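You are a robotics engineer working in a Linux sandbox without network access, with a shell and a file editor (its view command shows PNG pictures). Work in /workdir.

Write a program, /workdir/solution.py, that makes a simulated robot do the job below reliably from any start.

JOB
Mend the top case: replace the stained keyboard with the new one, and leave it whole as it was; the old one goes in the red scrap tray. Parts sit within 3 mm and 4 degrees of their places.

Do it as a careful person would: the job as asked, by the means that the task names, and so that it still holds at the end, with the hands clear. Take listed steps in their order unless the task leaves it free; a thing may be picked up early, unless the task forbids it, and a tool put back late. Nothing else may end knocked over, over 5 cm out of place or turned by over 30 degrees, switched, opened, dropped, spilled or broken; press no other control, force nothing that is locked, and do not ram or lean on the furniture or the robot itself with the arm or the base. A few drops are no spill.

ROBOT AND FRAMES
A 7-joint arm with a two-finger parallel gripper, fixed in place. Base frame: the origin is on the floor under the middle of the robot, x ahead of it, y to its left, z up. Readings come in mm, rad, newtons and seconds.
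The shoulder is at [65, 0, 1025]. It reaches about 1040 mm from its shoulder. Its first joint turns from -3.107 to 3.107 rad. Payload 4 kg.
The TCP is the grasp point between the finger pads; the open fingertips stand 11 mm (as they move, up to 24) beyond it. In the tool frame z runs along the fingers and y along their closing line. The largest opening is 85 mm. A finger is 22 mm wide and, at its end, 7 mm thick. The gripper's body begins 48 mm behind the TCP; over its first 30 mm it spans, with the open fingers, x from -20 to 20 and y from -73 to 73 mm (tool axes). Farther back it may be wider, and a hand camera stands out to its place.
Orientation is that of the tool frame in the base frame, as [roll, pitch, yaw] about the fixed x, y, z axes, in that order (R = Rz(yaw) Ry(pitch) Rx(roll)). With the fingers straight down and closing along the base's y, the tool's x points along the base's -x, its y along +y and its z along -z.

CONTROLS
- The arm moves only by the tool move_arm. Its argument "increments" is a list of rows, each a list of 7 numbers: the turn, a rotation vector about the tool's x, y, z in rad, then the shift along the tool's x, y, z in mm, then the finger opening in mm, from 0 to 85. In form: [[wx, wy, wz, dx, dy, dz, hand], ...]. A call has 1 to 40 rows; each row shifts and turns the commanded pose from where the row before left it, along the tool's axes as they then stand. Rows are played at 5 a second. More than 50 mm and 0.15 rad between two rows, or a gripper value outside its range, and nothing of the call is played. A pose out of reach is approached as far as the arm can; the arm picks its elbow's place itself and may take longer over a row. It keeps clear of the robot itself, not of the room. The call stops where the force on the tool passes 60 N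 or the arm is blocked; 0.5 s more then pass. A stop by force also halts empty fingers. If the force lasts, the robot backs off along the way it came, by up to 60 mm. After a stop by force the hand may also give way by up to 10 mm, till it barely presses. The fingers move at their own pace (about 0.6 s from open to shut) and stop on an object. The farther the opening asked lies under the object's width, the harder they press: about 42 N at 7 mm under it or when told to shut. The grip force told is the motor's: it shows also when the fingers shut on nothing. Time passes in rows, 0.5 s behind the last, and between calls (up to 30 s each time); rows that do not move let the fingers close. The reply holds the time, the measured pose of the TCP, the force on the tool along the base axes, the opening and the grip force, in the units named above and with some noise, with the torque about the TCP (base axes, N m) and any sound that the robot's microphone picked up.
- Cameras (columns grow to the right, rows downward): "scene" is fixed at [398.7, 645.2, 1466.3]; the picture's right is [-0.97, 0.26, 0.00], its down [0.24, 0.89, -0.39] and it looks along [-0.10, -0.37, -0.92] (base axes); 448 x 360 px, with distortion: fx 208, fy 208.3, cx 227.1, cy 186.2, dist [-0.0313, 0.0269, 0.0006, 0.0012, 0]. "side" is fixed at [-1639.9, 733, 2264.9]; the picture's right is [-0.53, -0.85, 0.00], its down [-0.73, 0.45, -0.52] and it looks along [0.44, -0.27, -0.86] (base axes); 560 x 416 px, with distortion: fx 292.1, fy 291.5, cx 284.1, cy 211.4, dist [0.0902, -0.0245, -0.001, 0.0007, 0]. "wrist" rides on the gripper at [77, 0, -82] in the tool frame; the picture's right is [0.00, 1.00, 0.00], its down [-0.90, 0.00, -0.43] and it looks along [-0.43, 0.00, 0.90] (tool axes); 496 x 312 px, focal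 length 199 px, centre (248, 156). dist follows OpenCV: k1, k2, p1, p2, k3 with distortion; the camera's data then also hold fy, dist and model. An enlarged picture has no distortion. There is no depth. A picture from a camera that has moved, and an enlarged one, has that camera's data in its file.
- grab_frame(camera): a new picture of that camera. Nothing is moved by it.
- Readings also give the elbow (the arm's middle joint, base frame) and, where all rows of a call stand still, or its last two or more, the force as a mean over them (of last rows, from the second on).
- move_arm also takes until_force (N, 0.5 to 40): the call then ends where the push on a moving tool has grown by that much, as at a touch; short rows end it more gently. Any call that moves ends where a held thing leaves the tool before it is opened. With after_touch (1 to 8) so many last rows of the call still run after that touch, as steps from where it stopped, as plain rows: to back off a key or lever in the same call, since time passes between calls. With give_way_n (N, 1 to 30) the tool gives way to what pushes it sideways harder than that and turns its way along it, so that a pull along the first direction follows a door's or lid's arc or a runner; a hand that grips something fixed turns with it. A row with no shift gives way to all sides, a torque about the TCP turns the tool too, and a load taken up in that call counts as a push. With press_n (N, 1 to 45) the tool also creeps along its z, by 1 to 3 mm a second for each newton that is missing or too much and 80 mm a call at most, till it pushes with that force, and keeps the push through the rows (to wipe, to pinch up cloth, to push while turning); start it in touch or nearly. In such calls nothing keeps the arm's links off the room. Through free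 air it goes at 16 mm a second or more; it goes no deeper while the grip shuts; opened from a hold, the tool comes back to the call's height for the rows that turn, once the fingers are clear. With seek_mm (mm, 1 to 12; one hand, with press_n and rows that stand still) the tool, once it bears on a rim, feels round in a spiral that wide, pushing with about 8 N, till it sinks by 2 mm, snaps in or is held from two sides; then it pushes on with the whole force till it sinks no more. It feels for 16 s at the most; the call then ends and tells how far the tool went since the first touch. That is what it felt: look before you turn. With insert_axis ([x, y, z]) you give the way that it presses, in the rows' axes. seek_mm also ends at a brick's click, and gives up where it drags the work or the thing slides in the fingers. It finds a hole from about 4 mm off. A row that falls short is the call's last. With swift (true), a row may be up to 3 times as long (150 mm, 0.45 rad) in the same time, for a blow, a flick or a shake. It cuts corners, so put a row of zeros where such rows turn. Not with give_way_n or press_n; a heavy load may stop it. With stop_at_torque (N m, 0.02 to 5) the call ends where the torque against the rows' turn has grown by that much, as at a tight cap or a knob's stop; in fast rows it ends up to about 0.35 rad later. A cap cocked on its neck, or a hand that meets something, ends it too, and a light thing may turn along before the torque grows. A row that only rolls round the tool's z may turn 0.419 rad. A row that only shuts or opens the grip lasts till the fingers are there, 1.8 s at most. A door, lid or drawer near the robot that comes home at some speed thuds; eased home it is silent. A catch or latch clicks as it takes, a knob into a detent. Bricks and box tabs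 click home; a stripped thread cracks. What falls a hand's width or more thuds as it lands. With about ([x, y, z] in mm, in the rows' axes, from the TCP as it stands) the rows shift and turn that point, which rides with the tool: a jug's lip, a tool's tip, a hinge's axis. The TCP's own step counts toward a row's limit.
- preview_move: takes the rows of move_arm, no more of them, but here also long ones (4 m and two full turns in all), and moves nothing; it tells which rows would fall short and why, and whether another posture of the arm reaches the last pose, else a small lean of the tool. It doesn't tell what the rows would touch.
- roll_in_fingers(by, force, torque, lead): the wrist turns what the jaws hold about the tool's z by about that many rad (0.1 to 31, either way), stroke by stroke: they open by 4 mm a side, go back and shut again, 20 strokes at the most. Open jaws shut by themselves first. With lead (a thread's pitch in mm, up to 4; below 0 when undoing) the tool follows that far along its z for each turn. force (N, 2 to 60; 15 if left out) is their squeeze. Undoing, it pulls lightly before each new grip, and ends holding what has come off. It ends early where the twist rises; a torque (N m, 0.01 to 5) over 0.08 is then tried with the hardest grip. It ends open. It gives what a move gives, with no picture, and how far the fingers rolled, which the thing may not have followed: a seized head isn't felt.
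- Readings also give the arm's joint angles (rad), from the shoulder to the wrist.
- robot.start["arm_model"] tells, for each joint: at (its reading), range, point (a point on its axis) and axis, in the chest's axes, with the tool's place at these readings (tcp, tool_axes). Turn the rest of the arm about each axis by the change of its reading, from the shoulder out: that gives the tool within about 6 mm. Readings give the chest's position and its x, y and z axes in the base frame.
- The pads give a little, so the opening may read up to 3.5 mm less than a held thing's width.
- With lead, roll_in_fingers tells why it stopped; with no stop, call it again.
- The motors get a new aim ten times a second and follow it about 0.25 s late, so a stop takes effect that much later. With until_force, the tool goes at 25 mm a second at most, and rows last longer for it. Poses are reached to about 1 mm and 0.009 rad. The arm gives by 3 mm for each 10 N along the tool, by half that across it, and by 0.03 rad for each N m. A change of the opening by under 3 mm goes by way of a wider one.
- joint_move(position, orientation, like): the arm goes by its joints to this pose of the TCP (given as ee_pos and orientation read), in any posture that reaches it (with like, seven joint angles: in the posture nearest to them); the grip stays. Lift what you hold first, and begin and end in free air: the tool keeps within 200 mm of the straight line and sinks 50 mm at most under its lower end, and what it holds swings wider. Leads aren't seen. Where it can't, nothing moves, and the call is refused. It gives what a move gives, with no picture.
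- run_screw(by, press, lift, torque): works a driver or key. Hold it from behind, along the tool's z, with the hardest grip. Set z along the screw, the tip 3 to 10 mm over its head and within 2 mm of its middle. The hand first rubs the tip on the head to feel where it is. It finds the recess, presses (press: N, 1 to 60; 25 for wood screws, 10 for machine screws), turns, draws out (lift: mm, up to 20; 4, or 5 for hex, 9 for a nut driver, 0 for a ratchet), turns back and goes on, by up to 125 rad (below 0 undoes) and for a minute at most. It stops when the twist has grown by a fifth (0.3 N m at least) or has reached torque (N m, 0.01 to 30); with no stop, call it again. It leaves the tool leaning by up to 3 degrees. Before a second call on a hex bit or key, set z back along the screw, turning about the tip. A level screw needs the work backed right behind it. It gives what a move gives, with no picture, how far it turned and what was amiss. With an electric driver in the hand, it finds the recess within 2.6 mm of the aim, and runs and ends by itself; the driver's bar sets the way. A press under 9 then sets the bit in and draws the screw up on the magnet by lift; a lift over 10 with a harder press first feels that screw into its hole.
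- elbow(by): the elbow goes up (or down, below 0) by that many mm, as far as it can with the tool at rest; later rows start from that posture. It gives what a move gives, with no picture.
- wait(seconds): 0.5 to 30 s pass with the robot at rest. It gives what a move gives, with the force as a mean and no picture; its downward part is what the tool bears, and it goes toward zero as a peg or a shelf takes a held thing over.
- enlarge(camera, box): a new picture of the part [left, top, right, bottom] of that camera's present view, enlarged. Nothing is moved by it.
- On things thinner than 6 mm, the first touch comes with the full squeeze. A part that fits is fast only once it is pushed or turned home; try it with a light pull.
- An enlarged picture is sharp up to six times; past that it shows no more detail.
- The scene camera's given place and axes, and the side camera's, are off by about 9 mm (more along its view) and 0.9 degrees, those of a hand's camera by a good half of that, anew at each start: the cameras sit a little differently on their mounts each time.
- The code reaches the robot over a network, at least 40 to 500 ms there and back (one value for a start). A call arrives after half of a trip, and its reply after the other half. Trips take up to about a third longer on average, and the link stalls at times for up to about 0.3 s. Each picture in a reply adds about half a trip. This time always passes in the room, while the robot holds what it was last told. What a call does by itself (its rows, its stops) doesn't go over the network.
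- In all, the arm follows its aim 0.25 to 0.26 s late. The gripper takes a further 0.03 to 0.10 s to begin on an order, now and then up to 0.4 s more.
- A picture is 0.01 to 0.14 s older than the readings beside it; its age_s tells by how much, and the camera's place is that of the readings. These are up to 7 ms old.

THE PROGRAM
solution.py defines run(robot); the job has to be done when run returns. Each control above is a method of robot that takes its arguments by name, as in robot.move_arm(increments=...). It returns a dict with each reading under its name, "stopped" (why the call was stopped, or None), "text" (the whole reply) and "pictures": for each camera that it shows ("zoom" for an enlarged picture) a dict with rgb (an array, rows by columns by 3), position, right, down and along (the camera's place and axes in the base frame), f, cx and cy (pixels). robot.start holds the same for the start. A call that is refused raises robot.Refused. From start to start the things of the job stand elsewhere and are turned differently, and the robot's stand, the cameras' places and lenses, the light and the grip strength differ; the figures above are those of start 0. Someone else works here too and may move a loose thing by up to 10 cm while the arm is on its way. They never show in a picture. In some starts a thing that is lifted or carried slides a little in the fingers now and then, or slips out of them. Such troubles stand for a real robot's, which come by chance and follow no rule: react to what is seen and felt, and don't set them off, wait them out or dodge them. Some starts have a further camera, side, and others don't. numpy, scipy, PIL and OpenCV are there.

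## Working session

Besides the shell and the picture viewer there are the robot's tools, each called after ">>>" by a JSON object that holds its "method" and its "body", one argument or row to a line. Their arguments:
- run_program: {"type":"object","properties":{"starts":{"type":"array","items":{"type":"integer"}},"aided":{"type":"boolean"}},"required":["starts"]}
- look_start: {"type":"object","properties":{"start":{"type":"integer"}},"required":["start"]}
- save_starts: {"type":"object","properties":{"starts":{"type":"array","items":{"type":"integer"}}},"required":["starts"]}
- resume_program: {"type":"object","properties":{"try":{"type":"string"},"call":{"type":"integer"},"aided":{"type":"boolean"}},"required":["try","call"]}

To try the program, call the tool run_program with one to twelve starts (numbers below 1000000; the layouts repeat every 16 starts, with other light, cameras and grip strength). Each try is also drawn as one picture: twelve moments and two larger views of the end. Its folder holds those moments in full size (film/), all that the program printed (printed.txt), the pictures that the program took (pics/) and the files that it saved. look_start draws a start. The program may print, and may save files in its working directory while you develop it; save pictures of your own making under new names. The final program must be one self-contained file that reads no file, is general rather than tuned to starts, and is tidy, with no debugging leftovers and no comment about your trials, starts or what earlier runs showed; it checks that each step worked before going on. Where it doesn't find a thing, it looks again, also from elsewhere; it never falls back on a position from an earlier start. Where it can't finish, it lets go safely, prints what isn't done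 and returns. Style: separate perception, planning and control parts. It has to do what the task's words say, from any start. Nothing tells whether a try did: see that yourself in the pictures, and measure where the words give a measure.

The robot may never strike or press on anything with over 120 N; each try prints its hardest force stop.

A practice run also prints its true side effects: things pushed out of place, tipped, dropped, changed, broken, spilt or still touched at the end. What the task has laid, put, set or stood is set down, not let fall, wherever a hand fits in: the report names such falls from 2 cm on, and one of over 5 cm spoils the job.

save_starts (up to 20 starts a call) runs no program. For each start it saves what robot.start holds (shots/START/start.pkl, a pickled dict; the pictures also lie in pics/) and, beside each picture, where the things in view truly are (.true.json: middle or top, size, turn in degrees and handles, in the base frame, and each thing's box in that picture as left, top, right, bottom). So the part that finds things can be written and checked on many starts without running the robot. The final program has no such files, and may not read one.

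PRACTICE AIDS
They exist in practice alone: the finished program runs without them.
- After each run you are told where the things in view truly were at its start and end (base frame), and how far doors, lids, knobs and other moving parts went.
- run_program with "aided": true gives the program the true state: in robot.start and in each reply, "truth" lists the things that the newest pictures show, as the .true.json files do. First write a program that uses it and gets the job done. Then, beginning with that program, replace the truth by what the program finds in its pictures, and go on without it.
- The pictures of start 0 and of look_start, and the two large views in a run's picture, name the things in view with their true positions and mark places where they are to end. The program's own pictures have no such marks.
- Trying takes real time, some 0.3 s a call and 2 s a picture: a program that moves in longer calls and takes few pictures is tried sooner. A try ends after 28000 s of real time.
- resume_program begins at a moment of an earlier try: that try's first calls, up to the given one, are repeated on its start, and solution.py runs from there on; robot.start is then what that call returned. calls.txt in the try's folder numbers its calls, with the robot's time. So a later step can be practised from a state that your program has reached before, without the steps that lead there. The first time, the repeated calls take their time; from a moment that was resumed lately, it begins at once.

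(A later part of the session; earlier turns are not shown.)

```bash
cd /workdir && cat src/d_*.py src/e_*.py
```

```text
# ======================================================================================
# Perception: finding things
# ======================================================================================

LYING = np.array([0.05, 0.05, 0.1, 10, 10, 6])
SHIFTED = np.array([0.002, 0.002, 0.05, 5, 5, 0.2])
GRIPPED = np.array([0.003, 0.003, 0.003, 8, 0.6, 0.1])
SLID = np.array([0.01, 0.1, 0.01, 8, 0.6, 5])


def blur(image, sigma):
    return cv2.GaussianBlur(np.asarray(image, np.float32), (0, 0), sigma)


def gradients(colours):
    return [ndimage.gaussian_filter(colours, (1, 1, 0), order=o) for o in ((0, 1, 0), (1, 0, 0))]


def tint_field(colours, shown, tint):
    """From 0 to 1: how surely each pixel has the strong colour that tint points to."""
    share = colours @ np.array(tint, np.float32) / (colours @ np.abs(tint) + 12)
    return np.clip((share - 0.15) / 0.15, 0, 1) * shown


def edge_field(colours, shown):
    """Two channels: how surely an edge passes through each pixel, by its doubled angle."""
    gx, gy = gradients(colours)
    field = np.stack([(gx * gx - gy * gy).sum(2), (2 * gx * gy).sum(2)], -1)
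    inside = ndimage.binary_erosion(shown, iterations=2)[..., None]
    return inside * field / (norm(field, axis=2, keepdims=True) + 12)


def relief_field(colours, shown, scale):
    """Fine light and dark detail, freed from the lighting."""
    grey, weight = np.log(np.maximum(colours.mean(2), 0) + 10), shown.astype(np.float32)

    def mean(image, width):
        return blur(image * weight, width / scale) / (blur(weight, width / scale) + 1e-6)

    detail = mean(grey, 0.7 * scale) - mean(grey, 5)
    return weight * detail / np.sqrt(mean(detail ** 2, 12) + 0.04 ** 2)


def box_stamp(size, scale, extent):
    x, y = (np.abs(np.arange(-round(e / 2 / scale), round(e / 2 / scale) + 1)) * scale for e in extent)
    return np.outer(np.clip((size[1] / 2 - y) / scale + 0.5, 0, 1),
                    np.clip((size[0] / 2 - x) / scale + 0.5, 0, 1))


def edge_stamp(edge, scale):
    reach = int(np.abs(edge[:, 0, :2]).max() / scale) + 12
    stamp = np.zeros((2 * reach + 1, 2 * reach + 1, 2), np.float32)
    for middle, half, outward in edge:
        ends = [tuple(int(c) for c in np.round(16 * (p[:2] / scale + reach)))
                for p in (middle - half, middle + half)]
        angle = 2 * np.arctan2(outward[1], outward[0])
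        cv2.line(stamp, *ends, (np.cos(angle), np.sin(angle)), 1, cv2.LINE_8, 4)
    return blur(stamp, 0.8)


def best_matches(field, stamp, scale, yaws):
    """For each yaw, the score and the pose in the field's plane where the stamp fits best."""
    field, stamp = np.float32(field), np.float32(stamp)
    height, width = stamp.shape[:2]
    reach = int(np.hypot(height, width) / 2)
    padded = cv2.copyMakeBorder(field, reach, reach, reach, reach, cv2.BORDER_CONSTANT)
    matches = []
    for yaw in yaws:
        warp = cv2.getRotationMatrix2D(((width - 1) / 2, (height - 1) / 2), -np.degrees(yaw), 1)
        warp[:, 2] += reach - (width - 1) / 2, reach - (height - 1) / 2
        turned = cv2.warpAffine(stamp, warp, (2 * reach + 1, 2 * reach + 1))
        if stamp.ndim == 3:
            turned = turned @ np.float32(flat(yaw=2 * yaw)[:2, :2].T)
        _, score, _, (column, row) = cv2.minMaxLoc(cv2.matchTemplate(padded, turned, cv2.TM_CCORR))
        matches.append((score, flat((column - (field.shape[1] - 1) / 2) * scale,
                                    (row - (field.shape[0] - 1) / 2) * scale, 0, yaw)))
    return sorted(matches, key=lambda match: -match[0])


def find_tinted(view, plane, extent, scale, tint, stamp):
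    """Score from 0 to 1 and rough pose of a strongly coloured shape that is alike end for end."""
    field = tint_field(*view.plan(plane, extent, scale), tint)
    score, place = best_matches(field, stamp, scale, np.radians(np.arange(0, 180, 2)))[0]
    return score / np.maximum(stamp, 0).sum(), plane @ place


def rim_stamp(size, width, scale):
    outer = np.add(size, 60)
    rim = (box_stamp(np.add(size, 4), scale, outer)
           - box_stamp(np.subtract(size, 2 * width), scale, outer))
    return blur(rim, 4 / scale)


def find_holder(view, plane, extent, scale):
    """Score and rough pose of the holder, by its blue rim."""
    rim = rim_stamp(HOLDER_SIZE, 13, scale)
    return find_tinted(view, plane, extent, scale, BLUE, rim - 0.5 * rim.mean())


def case_in(holder, views):
    """Pose of the case, whose green board tells which way round it lies in the holder."""
    def greenness(case):
        patches = [view.plan(case @ flat(*TRACKPAD_BOARD), (70, 30), 5) for view in views]
        return sum(tint_field(colours, shown, GREEN).sum() for colours, shown in patches)

    return max((holder @ flat(yaw=yaw) @ inv(flat(*HOLDER_MIDDLE)) for yaw in (0, np.pi)),
               key=greenness)


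def find_tray(view, plane):
    """Pose of the tray's rim, which lies in the given plane."""
    outside = 1 - box_stamp(np.add(TRAY_SIZE, 8), 4, np.add(TRAY_SIZE, 60))
    stamp = rim_stamp(TRAY_SIZE, 16, 4) - 0.5 * outside
    score, pose = find_tinted(view, plane, (800, 800), 4, RED, stamp)
    if score < 0.3:
        return None
    fit = fit_pose([view], pose, lambda v, p, span: edge_marks(v, p, TRAY_EDGE, span, RED),
                   (14, 7, 3), np.array([0.001, 0.001, 0.1, 20, 20, 1.5]))
    seen = edge_marks(view, fit.pose, TRAY_EDGE, 3, RED).points
    ends_seen = (np.abs(seen[:, 0]) > TRAY_SIZE[0] / 2 - 1).sum() >= 4
    return Fit(fit.pose, fit.support * ends_seen)


def is_plain(view, pose, size):
    """True if the picture shows this patch, and no edge in it."""
    colours, shown = view.plan(pose, size, 2)
    slope = norm(np.concatenate(gradients(colours), 2), axis=2)
    return shown.mean() > 0.97 and (slope[shown] > 16).mean() < 0.004


class SheetLook:
    """Recognises a sheet metal part by its outline and its holes."""

    def __init__(self, shape):
        self.shape = shape
        self.outline = box_edge(shape.size, piece=min(16, shape.size[1] / 5))
        self.scale = 2.0 if shape.size[0] > 200 else 1.2
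        rib = box_edge((shape.handle_size[0], HANDLE_WIDTH), (*shape.handle, 0))
        self.stamp = edge_stamp(np.vstack([self.outline, shape.holes, rib]), self.scale)

    def candidates(self, view, plane, extent, turn):
        found = []
        for height in (0, 14):
            level = raised(plane, height)
            field = edge_field(*view.plan(level, extent, self.scale))
            step = 4 * self.scale / self.shape.size[0]
            matches = best_matches(field, self.stamp, self.scale, np.arange(-turn, turn, step))
            found += [(score, level @ place) for score, place in matches[:2]]
        return [pose for _, pose in sorted(found, key=lambda match: -match[0])]

    def measure(self, view, pose, span):
        radius = norm(self.shape.holes[0, 1]) * 6
        outer = edge_marks(view, pose, self.outline, span)
        holes = edge_marks(view, pose, self.shape.holes, min(span, radius))
        return Marks(view, *(np.concatenate(pair) for pair in zip(outer[1:4], holes[1:4])),
                     outer.tried + holes.tried)

    def fit(self, views, guess, slack, spans):
        fit = fit_pose(views, guess, self.measure, spans, slack)
        holes = [edge_marks(view, fit.pose, self.shape.holes, 1.5) for view in views]
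        agree = sum((np.abs(misfit(marks, fit.pose)) < 1).sum() for marks in holes)
        return Fit(fit.pose, min(fit.support, 1.3 * agree / max(sum(m.tried for m in holes), 1)))


class KeyboardLook:
    """Recognises keyboards by the pattern on their backs, learnt from the one in the case."""

    PATCH = 11

    def __init__(self, view, pose):
        size = np.subtract(KEYBOARD.size, 4)
        self.pattern = relief_field(*view.plan(pose, size, 1), 1)
        self.stamp = relief_field(*view.plan(pose, size, 2), 2)
        self.middle = (np.array(self.pattern.shape[::-1]) - 1) // 2
        spots = [(x, y) for x in range(-140, 141, 20) for y in range(-44, 45, 22)]
        self.spots = np.array([s for s in spots if norm(np.subtract(s, KEYBOARD.handle)) > 26
                               and self.patch(s).std() > 0.4], int).reshape(-1, 2)

    def patch(self, spot):
        x, y = self.middle + spot
        return np.float32(self.pattern[y - self.PATCH:y + self.PATCH + 1,
                                       x - self.PATCH:x + self.PATCH + 1])

    def candidates(self, view, plane, extent, turn):
        found = []
        for height in (0, 10, 20):
            level = raised(plane, height)
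            field = relief_field(*view.plan(level, extent, 2), 2)
            score, place = best_matches(field, self.stamp, 2, np.arange(-turn, turn, 0.025))[0]
            found.append((score, level @ place))
        return [pose for _, pose in sorted(found, key=lambda match: -match[0])]

    def measure(self, view, pose, span):
        span = int(np.ceil(span)) + 1
        colours, shown = view.plan(pose, 2 * (self.middle + span), 1)
        field, reach = np.float32(relief_field(colours, shown, 1)), self.PATCH + span
        points, seen, tried = [], [], 0
        for spot in self.spots:
            x, y = self.middle + span + spot
            if not shown[y - self.PATCH:y + self.PATCH + 1, x - self.PATCH:x + self.PATCH + 1].all():
                continue
            tried += 1
            scores = cv2.matchTemplate(field[y - reach:y + reach + 1, x - reach:x + reach + 1],
                                       self.patch(spot), cv2.TM_CCOEFF_NORMED)
            _, best, _, (i, j) = cv2.minMaxLoc(scores)
            if best > 0.55 and 0 < i < 2 * span and 0 < j < 2 * span:
                points.append([*spot, 0])
                seen.append([spot[0] + i - span + peak_offset(*scores[j, i - 1:i + 2]),
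                             spot[1] + j - span + peak_offset(*scores[j - 1:j + 2, i]), 0])
        points, seen = (np.array(a + a, float).reshape(-1, 3) for a in (points, seen))
        along = np.repeat([[1.0, 0, 0], [0, 1, 0]], len(points) // 2, 0)
        return Marks(view, points, sight_planes(view, pose, seen, along, along[:, [1, 0, 2]]),
                     view.grain(apply(pose, points)), 2 * tried)

    def fit(self, views, guess, slack, spans):
        return fit_pose(views, guess, self.measure, spans, slack)


def recognise(look, view, expected, bench):
    """Fit of a part in a picture: where it is expected, or else anywhere round there."""
    fits = [look.fit([view], expected, LYING, (5, 2.5, 1.5))]
    if fits[0].support < 0.9:
        fits += [look.fit([view], guess, LYING, (5, 2.5, 1.5))
                 for guess in look.candidates(view, level(expected, bench + 4), (600, 450), np.pi)]
    return max(fits, key=lambda fit: fit.support)


def cap_outline(eye):
    """Edge model of an upright cap as it is seen from a point of its own frame."""
    half = CAP_HEIGHT / 2 - 0.25
    pieces = []
    for end in (1, -1):
        rim = round_edge(CAP_RADIUS, (0, 0, end * half - 0.25), 20)
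        pieces.append(rim[(rim[:, 2] @ eye > CAP_RADIUS) != (end * eye[2] > half)])
    aside = norm(eye[:2])
    if aside > 0.4 * abs(eye[2]):
        for sign in (1, -1):
            angle = np.arctan2(eye[1], eye[0]) + sign * np.arccos(CAP_RADIUS / aside)
            x, y = CAP_RADIUS * np.cos(angle), CAP_RADIUS * np.sin(angle)
            pieces.append(line_edge((x, y, -half), (x, y, half), 3 * norm(eye) / aside))
    edge = np.vstack(pieces)
    outward = unit(np.cross(edge[:, 0] - eye, edge[:, 1]))
    edge[:, 2] = outward * np.sign(np.sum(outward * edge[:, 0], 1, keepdims=True))
    return edge


def fit_cap(views, guess, stance=UPRIGHT, height_slack=0.2, tint=IVORY):
    lying = stance == LYING_DOWN
    body = twist([0, np.pi / 2 * lying, 0, 0, 0, 0])

    def measure(view, pose, span):
        edge = cap_outline(apply(inv(pose @ body), view.pose[:3, 3]))
        return edge_marks(view, pose, edge @ body[:3, :3].T, span, tint)

    slack = np.array([1e-3, 1e-3, 0.5 if lying else 1e-3, 5, 5, height_slack])
    fit = fit_pose(views, guess, measure, (4, 2, 0.8), slack)
    return Fit(level(fit.pose, fit.pose[2, 3]), fit.support)


def identify_cap(views, guess):
    """Fit and stance of a cap of which no more than the rough place is known."""
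    trials = [(UPRIGHT, 0)] + [(LYING_DOWN, yaw) for yaw in np.arange(6) * np.pi / 6]
    fit, stance = max(((fit_cap(views, guess @ flat(yaw=yaw), stance, 6, tint), stance)
                       for stance, yaw in trials for tint in (IVORY, None)),
                      key=lambda found: found[0].support)
    if stance == UPRIGHT:
        top = views[-1].plan(raised(fit.pose, CAP_HEIGHT / 2), (7, 7), 0.5)[0].mean(2)
        if top[5:10, 5:10].mean() < 0.8 * np.median(top[[0, -1]]):
            stance = UPSIDE_DOWN
    return fit, stance


def cap_candidates(view, plane, extent):
    """Scores from 0 to 1 and places of pale, cap-sized spots in a plane, the best first."""
    colours, shown = view.plan(plane, extent, 1)
    colours = np.log(np.maximum(colours, 0) + 20)
    inside, around = blur(colours, 2.0), blur(colours, 0.8)
    contrasts = np.array([inside - ndimage.shift(around, (8.5 * np.sin(a), 8.5 * np.cos(a), 0),
                                                 order=1, mode='nearest')
                          for a in np.arange(12) * np.pi / 6])
    warmth = contrasts[..., 1] - contrasts[..., 2]
    change = np.tanh(np.hypot(contrasts.mean(3), 3 * warmth) / 0.5)
    roughness = np.sqrt(np.maximum(blur(colours ** 2, 1.5) - blur(colours, 1.5) ** 2, 0)).mean(2)
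    red, green, blue = np.moveaxis(inside, 2, 0)
    ivory = (red > blue + 0.02) & (np.abs(red - green - 0.05) < 0.15) & (green > np.log(90))
    score = blur(np.sort(change, 0)[:6].mean(0) * np.exp(-3 * roughness), 1)
    score *= ivory * ndimage.binary_erosion(shown, iterations=4)
    rows, columns = np.nonzero((score == ndimage.maximum_filter(score, 13)) & (score > 0.12))
    found = [(score[row, column], plane @ flat(column - score.shape[1] // 2, row - score.shape[0] // 2))
             for row, column in zip(rows, columns)]
    return sorted(found, key=lambda spot: -spot[0])


def shows_cap(view, pose):
    return any(score > 0.35 and norm(spot[:2, 3] - pose[:2, 3]) < 4
               for score, spot in cap_candidates(view, raised(pose, CAP_HEIGHT / 2), (36, 36)))


# ======================================================================================
# Planning
# ======================================================================================

CARRY_LEVEL = 31.0         # underside of a carried part, in the case's frame
TRAVEL_LEVEL = 45.0        # empty fingertips, in the case's frame
TIP_GAP = 1.5              # between the tips of gripping fingers and the face under them
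LANE_Y, LANE_X = -45.0, 200.0    # where long parts are turned, clear of what stands behind


def tool_down(heading, lean=0.0):
    """Fingers down with the camera on the side of heading; lean tips them toward that side."""
    return flat(yaw=heading) @ twist([np.pi, 0, 0, 0, 0, 0]) @ twist([0, lean, 0, 0, 0, 0])


class Reach:
    """Which tool poses suit the arm."""

    def __init__(self, start):
        model = start['arm_model']
        shoulder, elbow, wrist = (np.array(model['point'][i]) for i in (1, 3, 5))
        self.shoulder = shoulder + start['chest position']
        self.hand_length = norm(np.array(model['tcp']) - wrist)
        self.farthest = norm(elbow - shoulder) + norm(wrist - elbow) - 10
        self.nearest = 250.0

    def bearing(self, pose):
        return np.arctan2(*(pose[:3, 3] - self.shoulder)[1::-1])

    def wind(self, tool):
        """About the angle of the last joint: zero with the camera on the far side."""
        return wrap(yaw_of(tool) - self.bearing(tool))

    def strain(self, tool):
        """By how much the wrist is too far from the shoulder or too near it."""
        distance = norm(tool[:3, 3] - self.hand_length * tool[:3, 2] - self.shoulder)
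        return max(distance - self.farthest, self.nearest - distance, 0)

    def allows(self, tool):
        return self.strain(tool) == 0 and abs(self.wind(tool)) < 2.6


def viewpoint(reach, hand, target, heading, height, lean=0.3, ahead=0.0):
    """Tool pose that puts the camera over a point, or as nearly as the arm allows."""
    tool = tool_down(heading, lean)
    tool[:3, 3] = (np.array([ahead * np.cos(heading), ahead * np.sin(heading), height])
                   - tool[:3, :3] @ hand.in_tool()[:3, 3])
    bearing = reach.bearing(flat(*target))
    axis = np.array([np.sin(bearing), -np.cos(bearing), 0])
    options = [flat(*target) @ twist([*axis * angle, 0, 0, 0]) @ tool
               for angle in sorted(np.arange(-0.3, 0.7, 0.05), key=abs)]
    return min(options, key=reach.strain)


def scan_pose(reach, bearing, height):
    return flat(*reach.shoulder[:2], height, bearing) @ flat(420) @ tool_down(0, 0.5)


def side_heading(reach, pose):
    """The direction across a part's length that suits the wrist best."""
    ways = yaw_of(pose) + np.pi / 2, yaw_of(pose) - np.pi / 2
    return min(ways, key=lambda heading: abs(wrap(heading - reach.bearing(pose))))


def handle_grasp(shape, heading, lean):
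    """Tool pose in a part's frame, with the fingertips just clear of its face."""
    clearance = TIP_GAP + FINGER_WIDTH / 2 * abs(np.sin(lean))
    return flat(*shape.handle, clearance) @ tool_down(heading, lean) @ flat(z=-FINGER_REACH)


def choose_grasp(reach, shape, source, goals):
    """The most upright grasp that works at the source and at one of the goals."""
    options = []
    for lean in np.arange(-0.2, 0.75, 0.05):
        for heading in (0, np.pi):
            grasp = handle_grasp(shape, heading, round(lean, 2))
            for goal in goals:
                tools = [raised(pose @ grasp, by) for pose in (source, goal) for by in (0, 45)]
                if all(reach.allows(tool) for tool in tools):
                    winds = [reach.wind(tool) for tool in tools]
                    cost = 20 * abs(lean) + np.ptp(winds) + 0.3 * np.abs(winds).max()
                    options.append((cost, grasp, goal))
    return min(options, key=lambda option: option[0])[1:] if options else None


def cap_grasp(lean=0.0, gap=2.0):
    """Tool pose in a cap's frame, with the fingertips gap above its foot."""
    clearance = gap + FINGER_WIDTH / 2 * abs(np.sin(lean))
    return flat(z=clearance - CAP_HEIGHT / 2) @ tool_down(0, lean) @ flat(z=-FINGER_REACH)


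def roomy_turn(case, cap, stance, neighbours):
    """A cap's frame, turned to the grasp that leaves the open fingers most room."""
    if stance == LYING_DOWN:
        yaws = [yaw_of(cap), yaw_of(cap) + np.pi]
    else:
        yaws = yaw_of(case) + np.radians(np.arange(0, 181, 30))
    fingers = corners((FINGER_WIDTH, READY_OPENING + 14))

    def merit(pose):
        in_case = inv(case) @ pose
        to_wall = np.divide(WALL_SIZE, 2) - np.abs(apply(in_case, fingers) - WALL_MIDDLE)[:, :2]
        to_caps = [(np.abs(inv(pose) @ other)[:2, 3] - fingers.max(0)[:2]).max() - CAP_RADIUS
                   for other in neighbours]
        return min([2, *to_caps]) + 0.2 * min(to_wall.min(), 0) + 0.1 * in_case[1, 0]

    return max((flat(*cap[:3, 3], yaw) for yaw in yaws), key=merit)


def righting_place(reach, case):
    """Where a fallen cap is turned over, headed the way that suits the arm."""
    return min((case @ RIGHTING_SPOT @ flat(yaw=yaw) for yaw in (0, np.pi)),
               key=lambda place: sum(reach.strain(tool) + abs(reach.wind(tool))
                                     for tool in (place @ cap_grasp(lean) for lean in RIGHTING_LEANS)))


def route(case, shape, source, goal):
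    """Level poses of a part on its way from over the source to over the goal."""
    source, goal = inv(case) @ source, inv(case) @ goal
    z = max(CARRY_LEVEL + shape.thickness, source[2, 3] + 8)
    way = [level(source, z), level(goal, z)]
    if shape.size[0] > 200 and abs(wrap(yaw_of(goal) - yaw_of(source))) > 0.3:
        ends = []
        for pose in way:
            along = pose[:3, 0] if abs(pose[1, 0]) > 0.7 else np.array([0, 1.0, 0])
            drawn = flat(*along * min(LANE_Y - pose[1, 3], 0) / along[1]) @ pose
            ends.append([pose, drawn, flat(np.clip(drawn[0, 3], -LANE_X, LANE_X),
                                           LANE_Y, z, yaw_of(pose))])
        way = ends[0] + ends[1][::-1]
    kept = [a for a, b in zip(way, way[1:]) if offset(shape, a, b) > 12] + way[-1:]
    return [case @ pose for pose in kept]


def offset(shape, pose, other):
    """The farthest that a corner of a part lies apart in two poses."""
    return norm(apply(pose, corners(shape.size)) - apply(other, corners(shape.size)), axis=1).max()


def cap_spot(pin):
    """Where a cap waits: on the floor of the palm rest, in front of its pin."""
    return flat(np.sign(pin[0]) * (108 if pin[1] < 0 else 146), -82, CASE_FLOOR + CAP_HEIGHT / 2, np.pi / 2)


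PROBE_SPOT = flat(-80, -10, PLATE_TOP, np.pi / 2)
PALM_REST = flat(0, -95, CASE_FLOOR)
RIGHTING_SPOT = flat(-72, -88, CASE_FLOOR + CAP_HEIGHT / 2)
RIGHTING_LEANS = -0.35, 0.85     # a cap that is turned by this much tips on to its next side
CAP_SEARCH_SPOTS = [flat(x, y, CASE_FLOOR) for x, y in
                    [(-100, -90), (100, -90), (120, 30), (-120, 30), (0, -200),
                     (260, -120), (260, 60), (-260, 60), (-260, -120), (0, 130)]]
BRACKET_SPOT = flat(104, -123, CASE_FLOOR + BRACKET.thickness, np.pi)
PLATE_SPOTS = [flat(x, y, BENCH + PLATE.thickness, yaw) for x, y, yaw in
               [(0, -224, 0), (40, -224, 0), (-40, -224, 0), (80, -224, 0), (-80, -224, 0),
                (520, -90, np.pi / 2), (570, -90, np.pi / 2), (-470, -224, 0)]]
BESIDE_CASE = [flat(x, 0, BENCH + KEYBOARD.thickness, np.pi / 2) for x in (-300, 300)]
SCAN_BEARINGS = [1.2, 0.6, 0.0, -0.6, -1.2]
SEARCH_SPOTS = [flat(x, y, BENCH, yaw) for x, y, yaw in
                [(0, -30, 0), (0, -220, 0), (-300, 0, np.pi / 2), (300, 0, np.pi / 2),
                 (-440, -60, np.pi / 2), (440, -60, np.pi / 2), (-300, -200, 0), (300, -200, 0)]]

# Camera places over the case: x, y, heading, height and the tool's lean.
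CALIBRATION_VIEWS = [(0, -10, np.pi / 2, 280, 0.44), (-60, -40, np.pi, 280, 0.35),
                     (-120, 20, np.pi / 2, 180, 0.44), (0, 80, np.pi / 2, 250, 0.0),
                     (120, 20, np.pi / 2, 180, 0.44), (60, -40, 0, 280, 0.35)]
```

```bash
cd /workdir && cat src/f_*.py; sed -n 1,270p src/g_*.py
```

```text
# ======================================================================================
# Control
# ======================================================================================

class Slipped(Exception):
    """The thing in the hand has left it."""


class Arm:
    """Moves the tool between poses, guards its touches and takes its pictures."""

    def __init__(self, robot):
        self.robot = robot
        self.reply = robot.start
        self.reach = Reach(robot.start)
        self.opening = min(robot.start['width'], 85.0)
        self.holding = False
        self.sounds = ''
        self.hand = HandCamera(inv(self.pose) @ camera_pose(robot.start['pictures']['wrist']))
        self.mounts = [self.hand.mount]

    @property
    def pose(self):
        return frame(Rotation.from_euler('xyz', self.reply['orientation']).as_matrix(),
                     self.reply['ee_pos'])

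    @property
    def force(self):
        return np.array(self.reply.get('mean force', self.reply['wrist_force']))

    def play(self, rows, **guard):
        """Plays rows of turn and shift; returns why they were stopped, or None."""
        rows = [[*map(float, row), float(self.opening)] for row in rows]
        for first in range(0, len(rows), 40):
            self.reply = self.robot.move_arm(increments=rows[first:first + 40], **guard)
            self.sounds += ''.join(line for line in self.reply['text'].splitlines()
                                   if line.startswith('heard'))
            if self.holding and self.reply['width'] < HANDLE_WIDTH / 2:
                self.holding = False
                raise Slipped('a thing has slipped out of the fingers')
            if self.reply['stopped']:
                return self.reply['stopped']
        return None

    def rows_to(self, goal, step, turn_step, eased):
        """A straight way to the goal that turns the way round which the last joint allows."""
        start, joint = self.pose, self.reply['joint angles'][6]
        wind = joint + wrap(self.reach.wind(start) - joint)
        turn = (self.reach.wind(goal) - wind
                + wrap(self.reach.bearing(goal) - self.reach.bearing(start)))
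        lean = untwist(inv(flat(yaw=turn) @ start) @ goal)[:3]
        shift = goal[:3, 3] - start[:3, 3]
        count = max(norm(shift) / step, (abs(turn) + norm(lean)) / turn_step, 1e-3)
        shares = np.linspace(0, 1, int(np.ceil(count * (np.pi / 2 if eased else 1))) + 1)
        if eased:
            shares = (1 - np.cos(np.pi * shares)) / 2
        poses = [frame((flat(yaw=s * turn) @ start @ twist([*s * lean, 0, 0, 0]))[:3, :3],
                       start[:3, 3] + s * shift) for s in shares]
        return [untwist(inv(a) @ b) for a, b in zip(poses, poses[1:])]

    def error(self, goal):
        change = untwist(inv(self.pose) @ goal)
        return norm(change[3:]), norm(change[:3])

    def move(self, goal, opening=None):
        """Goes to a pose through free air."""
        if opening is not None:
            self.opening = opening
        pace = (25, 0.1) if self.holding else (45, 0.14)
        for _ in range(3):
            if self.play(self.rows_to(goal, *pace, eased=True) + [np.zeros(6)]):
                if norm(self.force) > 20:
                    raise Unfinished('the arm has met something on its way')
            distance, angle = self.error(goal)
            if distance < 5 and angle < 0.03:
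                return True
        return False

    def trim(self, goal, within=0.75):
        """Corrects the pose until it is as close to the goal as the arm's steps allow."""
        for _ in range(5):
            change = untwist(inv(self.pose) @ goal)
            askew = np.abs(change[:3]) > 0.0052
            if norm(change[3:5]) <= within and abs(change[5]) <= 1 and not askew.any():
                return
            change[:3] *= askew
            change *= 1 if norm(change[3:]) > 2 else 0.7
            self.play(self.rows_to(self.pose @ twist(change), 10, 0.05, False) + [np.zeros(6)])

    def feel(self, shift, force, step=2.0):
        """Shifts the tool until the push on it has grown by force; True if it has."""
        goal = flat(*shift) @ self.pose
        return self.play(self.rows_to(goal, step, 0.05, False), until_force=force) is not None

    def press(self, force, rows=4):
        self.play([np.zeros(6)] * rows, press_n=force)

    def touch(self, depth, force=3.0):
        """Comes to rest on what lies within depth under the tool; False if nothing does."""
        if not self.feel([0, 0, -depth], force, 1.5):
            return False
        self.press(force)
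        return True

    def seek(self):
        """Feels round for the holes or the recess that the held thing is to sink into."""
        self.play([np.zeros(6)] * 2, press_n=8, seek_mm=4)

    def grip(self):
        """Shuts the fingers; True if they hold something as wide as a handle."""
        self.opening = 0.0
        self.play([np.zeros(6)] * 2)
        self.holding = abs(self.reply['width'] - HANDLE_WIDTH) < 2.5
        return self.holding

    def release(self):
        """Opens the fingers in two stages, so that the thing stays where it stands."""
        self.holding = False
        for self.opening in (HANDLE_WIDTH + 4, READY_OPENING - 4):
            self.play([np.zeros(6)])

    def view(self, picture):
        """The pose readings are coarser than the camera's, so the mount is their running mean."""
        self.mounts.append(inv(self.pose) @ camera_pose(picture))
        first = self.mounts[0]
        self.hand.mount = first @ twist(np.mean([untwist(inv(first) @ m) for m in self.mounts], 0))
        return View(picture, self.hand, self.reply['width'])

    def look(self):
        return self.view(self.robot.grab_frame(camera='wrist')['pictures']['wrist'])

    def look_closely(self, point):
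        """An enlarged picture round a point."""
        whole = self.robot.start['pictures']['wrist']
        here = View(whole, self.hand)
        here.given = self.pose @ self.hand.mount
        size = np.array(whole['rgb'].shape[1::-1])
        corner = np.clip(here.pixels(np.array(point)) - size / 12, 0, size * 5 / 6)
        box = [int(c) for c in (*corner, *(corner + size / 6))]
        return self.view(self.robot.enlarge(camera='wrist', box=box)['pictures']['zoom'])


# ======================================================================================
# Control: getting about over the bench, and finding things on it
# ======================================================================================

ATTEMPTS = 6


class Bench:
    """Where the case and the tray are, and the ways of the empty hand over them."""

    def __init__(self, arm):
        self.arm, self.reach = arm, arm.reach
        self.case = self.tray = None

    def tip_level(self, tool):
        return apply(inv(self.case) @ tool, [0, 0, FINGER_REACH])[2]

    def rise(self):
        lack = TRAVEL_LEVEL - self.tip_level(self.arm.pose)
        if lack > 3:
            self.arm.move(raised(self.arm.pose, lack))

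    def fly(self, goal, opening=0.0):
        """Takes the empty hand to a pose, over everything that lies on the bench."""
        self.rise()
        lack = max(TRAVEL_LEVEL - self.tip_level(goal), 0)
        self.arm.move(raised(goal, lack), opening)
        if lack > 3:
            self.arm.move(goal)

    def look_from_above(self, point, heading, height, lean=0.3):
        self.fly(viewpoint(self.reach, self.arm.hand, point, heading, height, lean))
        return self.arm.look()

    def overview(self, pose, height=280):
        return self.look_from_above(pose[:3, 3], side_heading(self.reach, pose), height)

    def search_spots(self, expected, spots=SEARCH_SPOTS):
        spots = [self.case @ spot for spot in spots]
        return [expected] + sorted(spots, key=lambda spot: apart(spot, expected))

    def find_case(self):
        """Finds the case roughly: in the first pictures, or else by looking round from up high."""
        arm, start = self.arm, self.arm.robot.start
        plane = flat(*self.reach.shoulder[:2], USUAL_BENCH_HEIGHT - BENCH)
        height = arm.pose[2, 3]
        for bearing in [None, *SCAN_BEARINGS]:
            if bearing is None:
                views = [View(start['pictures'][camera]) for camera in ('scene', 'wrist')]
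            else:
                arm.move(scan_pose(self.reach, bearing, height), 0.0)
                views = [arm.look()]
            score, holder = max((find_holder(view, plane, (1900, 1900), 6) for view in views),
                                key=lambda found: found[0])
            if score < 0.2:
                continue
            heading = side_heading(self.reach, holder)
            above = viewpoint(self.reach, arm.hand, holder[:3, 3], heading, 320)
            aloft = raised(above, max(height - above[2, 3], 0))
            arm.move(aloft, 0.0)
            arm.move(above)
            views.append(arm.look())
            score, holder = find_holder(views[-1], holder, (700, 700), 3)
            if score > 0.25:
                return case_in(holder, views)
            arm.move(aloft)
        raise Unfinished('the case was not found')

    def survey(self):
        """Calibrates the hand camera on the holder, and measures the case's height by touch."""
        arm = self.arm
        self.case = self.find_case()
        spots = apply(self.case, corners(np.subtract(HOLDER_SIZE, 20)) + HOLDER_MIDDLE)
        whole, close = [], []
        for x, y, heading, height, lean in CALIBRATION_VIEWS:
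            whole.append(self.look_from_above(apply(self.case, [x, y, 0]),
                                              yaw_of(self.case) + heading, height, lean))
            close += [arm.look_closely(spot) for spot in spots[whole[-1].sample(spots)[1]]]
        self.case = calibrate(whole, self.case, arm.hand, (20, 12, 6, 3, 2), 20).pose
        self.fly(self.case @ raised(PROBE_SPOT, 12) @ tool_down(0) @ flat(z=-FINGER_REACH))
        if not arm.touch(22):
            raise Unfinished('the plate was not felt where it was seen')
        self.case = raised(self.case, self.tip_level(arm.pose) - PLATE_TOP)
        self.case, support = calibrate(close, self.case, arm.hand, (4, 2, 1), 0.01)
        if support < 0.5:
            raise Unfinished('the holder could not be measured')

    def locate_tray(self):
        rim = self.case[2, 3] + BENCH + TRAY_HEIGHT
        for spot in self.search_spots(self.case @ BESIDE_CASE[1] if self.tray is None else self.tray):
            for _ in range(3):
                fit = find_tray(self.overview(spot, 300), level(spot, rim))
                if fit is None:
                    break
                if fit.support > 0.6 and apart(fit.pose, spot) < 40:
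                    self.tray = fit.pose
                    return
                spot = fit.pose
        raise Unfinished('the scrap tray was not found')


# ======================================================================================
# Control: flat parts
# ======================================================================================

class Part:
    """A flat part: where it was last known to be, and how it is found and moved."""

    def __init__(self, bench, name, shape, look, pose=None):
        self.bench, self.arm = bench, bench.arm
        self.name, self.shape, self.look = name, shape, look
        self.seat = bench.case @ shape.seat
        self.pose, self.seated = (self.seat, True) if pose is None else (pose, False)
        self.in_tool = self.twin = None

    def locate(self):
        """Looks for the part where it is expected, then round about."""
        bench = self.bench
        height = 280 if self.shape.size[0] > 200 else 190
        for spot in bench.search_spots(self.pose):
            for _ in range(3):
                view = bench.overview(spot, height)
                if self.twin:
                    view.left_out.append((self.twin.pose, self.shape.size))
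                fit = recognise(self.look, view, spot, bench.case[2, 3] + BENCH)
                if fit.support < 0.45:
                    break
                if fit.support > 0.7 and offset(self.shape, fit.pose, spot) < 30:
                    self.pose = fit.pose
                    return
                spot = fit.pose
        raise Unfinished(f'the {self.name} was not found')

    def lies_at(self, goal, tolerance):
        self.locate()
        return apart(self.pose, goal) < tolerance and abs(yaw_of(inv(goal) @ self.pose)) < tolerance / 70

    def pick(self, grasp):
        """Grips the part by its handle and lifts it; False if that fails."""
        arm = self.arm
        self.bench.fly(raised(self.pose @ grasp, 35), READY_OPENING)
        if not self.seated:
            fit = self.look.fit([arm.look()], self.pose, SHIFTED, (4, 2, 1.5))
            if fit.support < 0.5:
                return False
            self.pose = fit.pose
        arm.trim(raised(self.pose @ grasp, 24), 1.2)
        if arm.feel([0, 0, -19], 4, 4) or not arm.touch(14):
            return False
        self.pose = raised(self.pose, arm.pose[2, 3] + TIP_GAP - (self.pose @ grasp)[2, 3])
        arm.trim(self.pose @ grasp)
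        if not arm.grip():
            return False
        self.in_tool = inv(grasp)
        lift = max(CARRY_LEVEL + self.shape.thickness - (inv(self.bench.case) @ self.pose)[2, 3], 14)
        if arm.feel([0, 0, 12], 15) or arm.feel([0, 0, lift - 12], 15, 4):
            arm.touch(lift)
            return False
        return True

    def gauge(self):
        """Measures how the part sits in the fingers; False if it is not seen there."""
        view = self.arm.look()
        firm, loose = (self.look.fit([view], view.tool @ self.in_tool, slack, (6, 3, 1.5))
                       for slack in (GRIPPED, SLID))
        has_slid = loose.support > firm.support and offset(self.shape, firm.pose, loose.pose) > 3
        fit = loose if has_slid else firm
        if fit.support > 0.5:
            self.in_tool = inv(view.tool) @ fit.pose
        return fit.support > 0.5

    def carry(self, source, goal):
        for pose in route(self.bench.case, self.shape, source, goal):
            self.gauge()
            self.arm.move(pose @ inv(self.in_tool))

    def lower(self, goal):
        """Lowers the held part until it rests; returns how far above the goal that is."""
        arm = self.arm
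        self.gauge()

        def height():
            return (arm.pose @ self.in_tool)[2, 3] - goal[2, 3]

        arm.trim(raised(goal, height()) @ inv(self.in_tool), 1.2)
        if not arm.feel([0, 0, 13 - height()], 4, 3):
            arm.trim(raised(goal, 13) @ inv(self.in_tool))
            arm.feel([0, 0, -height() - 5], 4)
            if height() > 0.7 and apart(goal, self.seat) < 3:
                arm.seek()
        return height()

    def shift(self, goals):
        """One attempt to lower the part at one of the goals; else it goes back where it was."""
        choice = choose_grasp(self.arm.reach, self.shape, self.pose, goals)
        if choice is None:
            raise Unfinished(f'the {self.name} is out of reach')
        grasp, goal = choice
        if not self.pick(grasp):
            return False
        self.carry(self.pose, goal)
        for _ in range(3):
            height = self.lower(goal)
            if height < 2.5:
                self.pose = goal
                return True
            self.arm.feel([0, 0, 24 - height], 20, 3)
        self.carry(goal, self.pose)
        self.lower(self.pose)
        return False

    def transfer(self, places, arrived):
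        """Brings the part to one of the poses that places() gives, until arrived() says so."""
        for _ in range(ATTEMPTS):
            goals = places()
            if not self.seated:
                self.locate()
            try:
                is_down = self.shift(goals)
            except Slipped:
                print(f'The {self.name} has slipped out of the fingers.')
                self.pose, is_down = raised(self.arm.pose @ self.in_tool, -20), False
            self.arm.release()
            self.seated = False
            if is_down and arrived():
                return
        raise Unfinished(f'the {self.name} could not be put in its place')

    def park(self, goal):
        self.transfer(lambda: [goal], lambda: self.lies_at(goal, 8))

    def is_seated(self):
        """With the open fingers astride the handle: feels the height, then sees the place."""
        if self.arm.feel([0, 0, 4], 10) or not self.arm.touch(10):
            return False
        height = self.bench.tip_level(self.arm.pose) - self.shape.seat[2, 3]
        return height < 1 and self.lies_at(self.seat, 2.5)

    def fit(self):
        self.transfer(lambda: [self.seat], self.is_seated)
        self.pose, self.seated = self.seat, True


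# ======================================================================================
# Control: caps
# ======================================================================================

class Cap:
    """A cap: where it was last known to be, and how it is found and moved."""

    def __init__(self, bench, name, family):
        self.bench, self.arm = bench, bench.arm
        self.name, self.family = name, family
        self.seat = bench.case @ flat(*CAP_SEATS[name], np.pi / 2)
        self.spot = bench.case @ cap_spot(CAP_SEATS[name])
        self.pose, self.stance, self.seated = self.seat, UPRIGHT, True
        self.in_tool = None

    def neighbours(self):
        return [other.pose for other in self.family if other is not self]

    def examine(self, guess):
        """Looks closely from two sides; if a cap is there, it is taken to be this one."""
        views = [self.arm.look_closely(guess[:3, 3])]
        fit, stance = identify_cap(views, guess)
        if fit.support < 0.55:
            return False
        above = flat(*fit.pose[:3, 3], yaw_of(self.seat)) @ cap_grasp()
```

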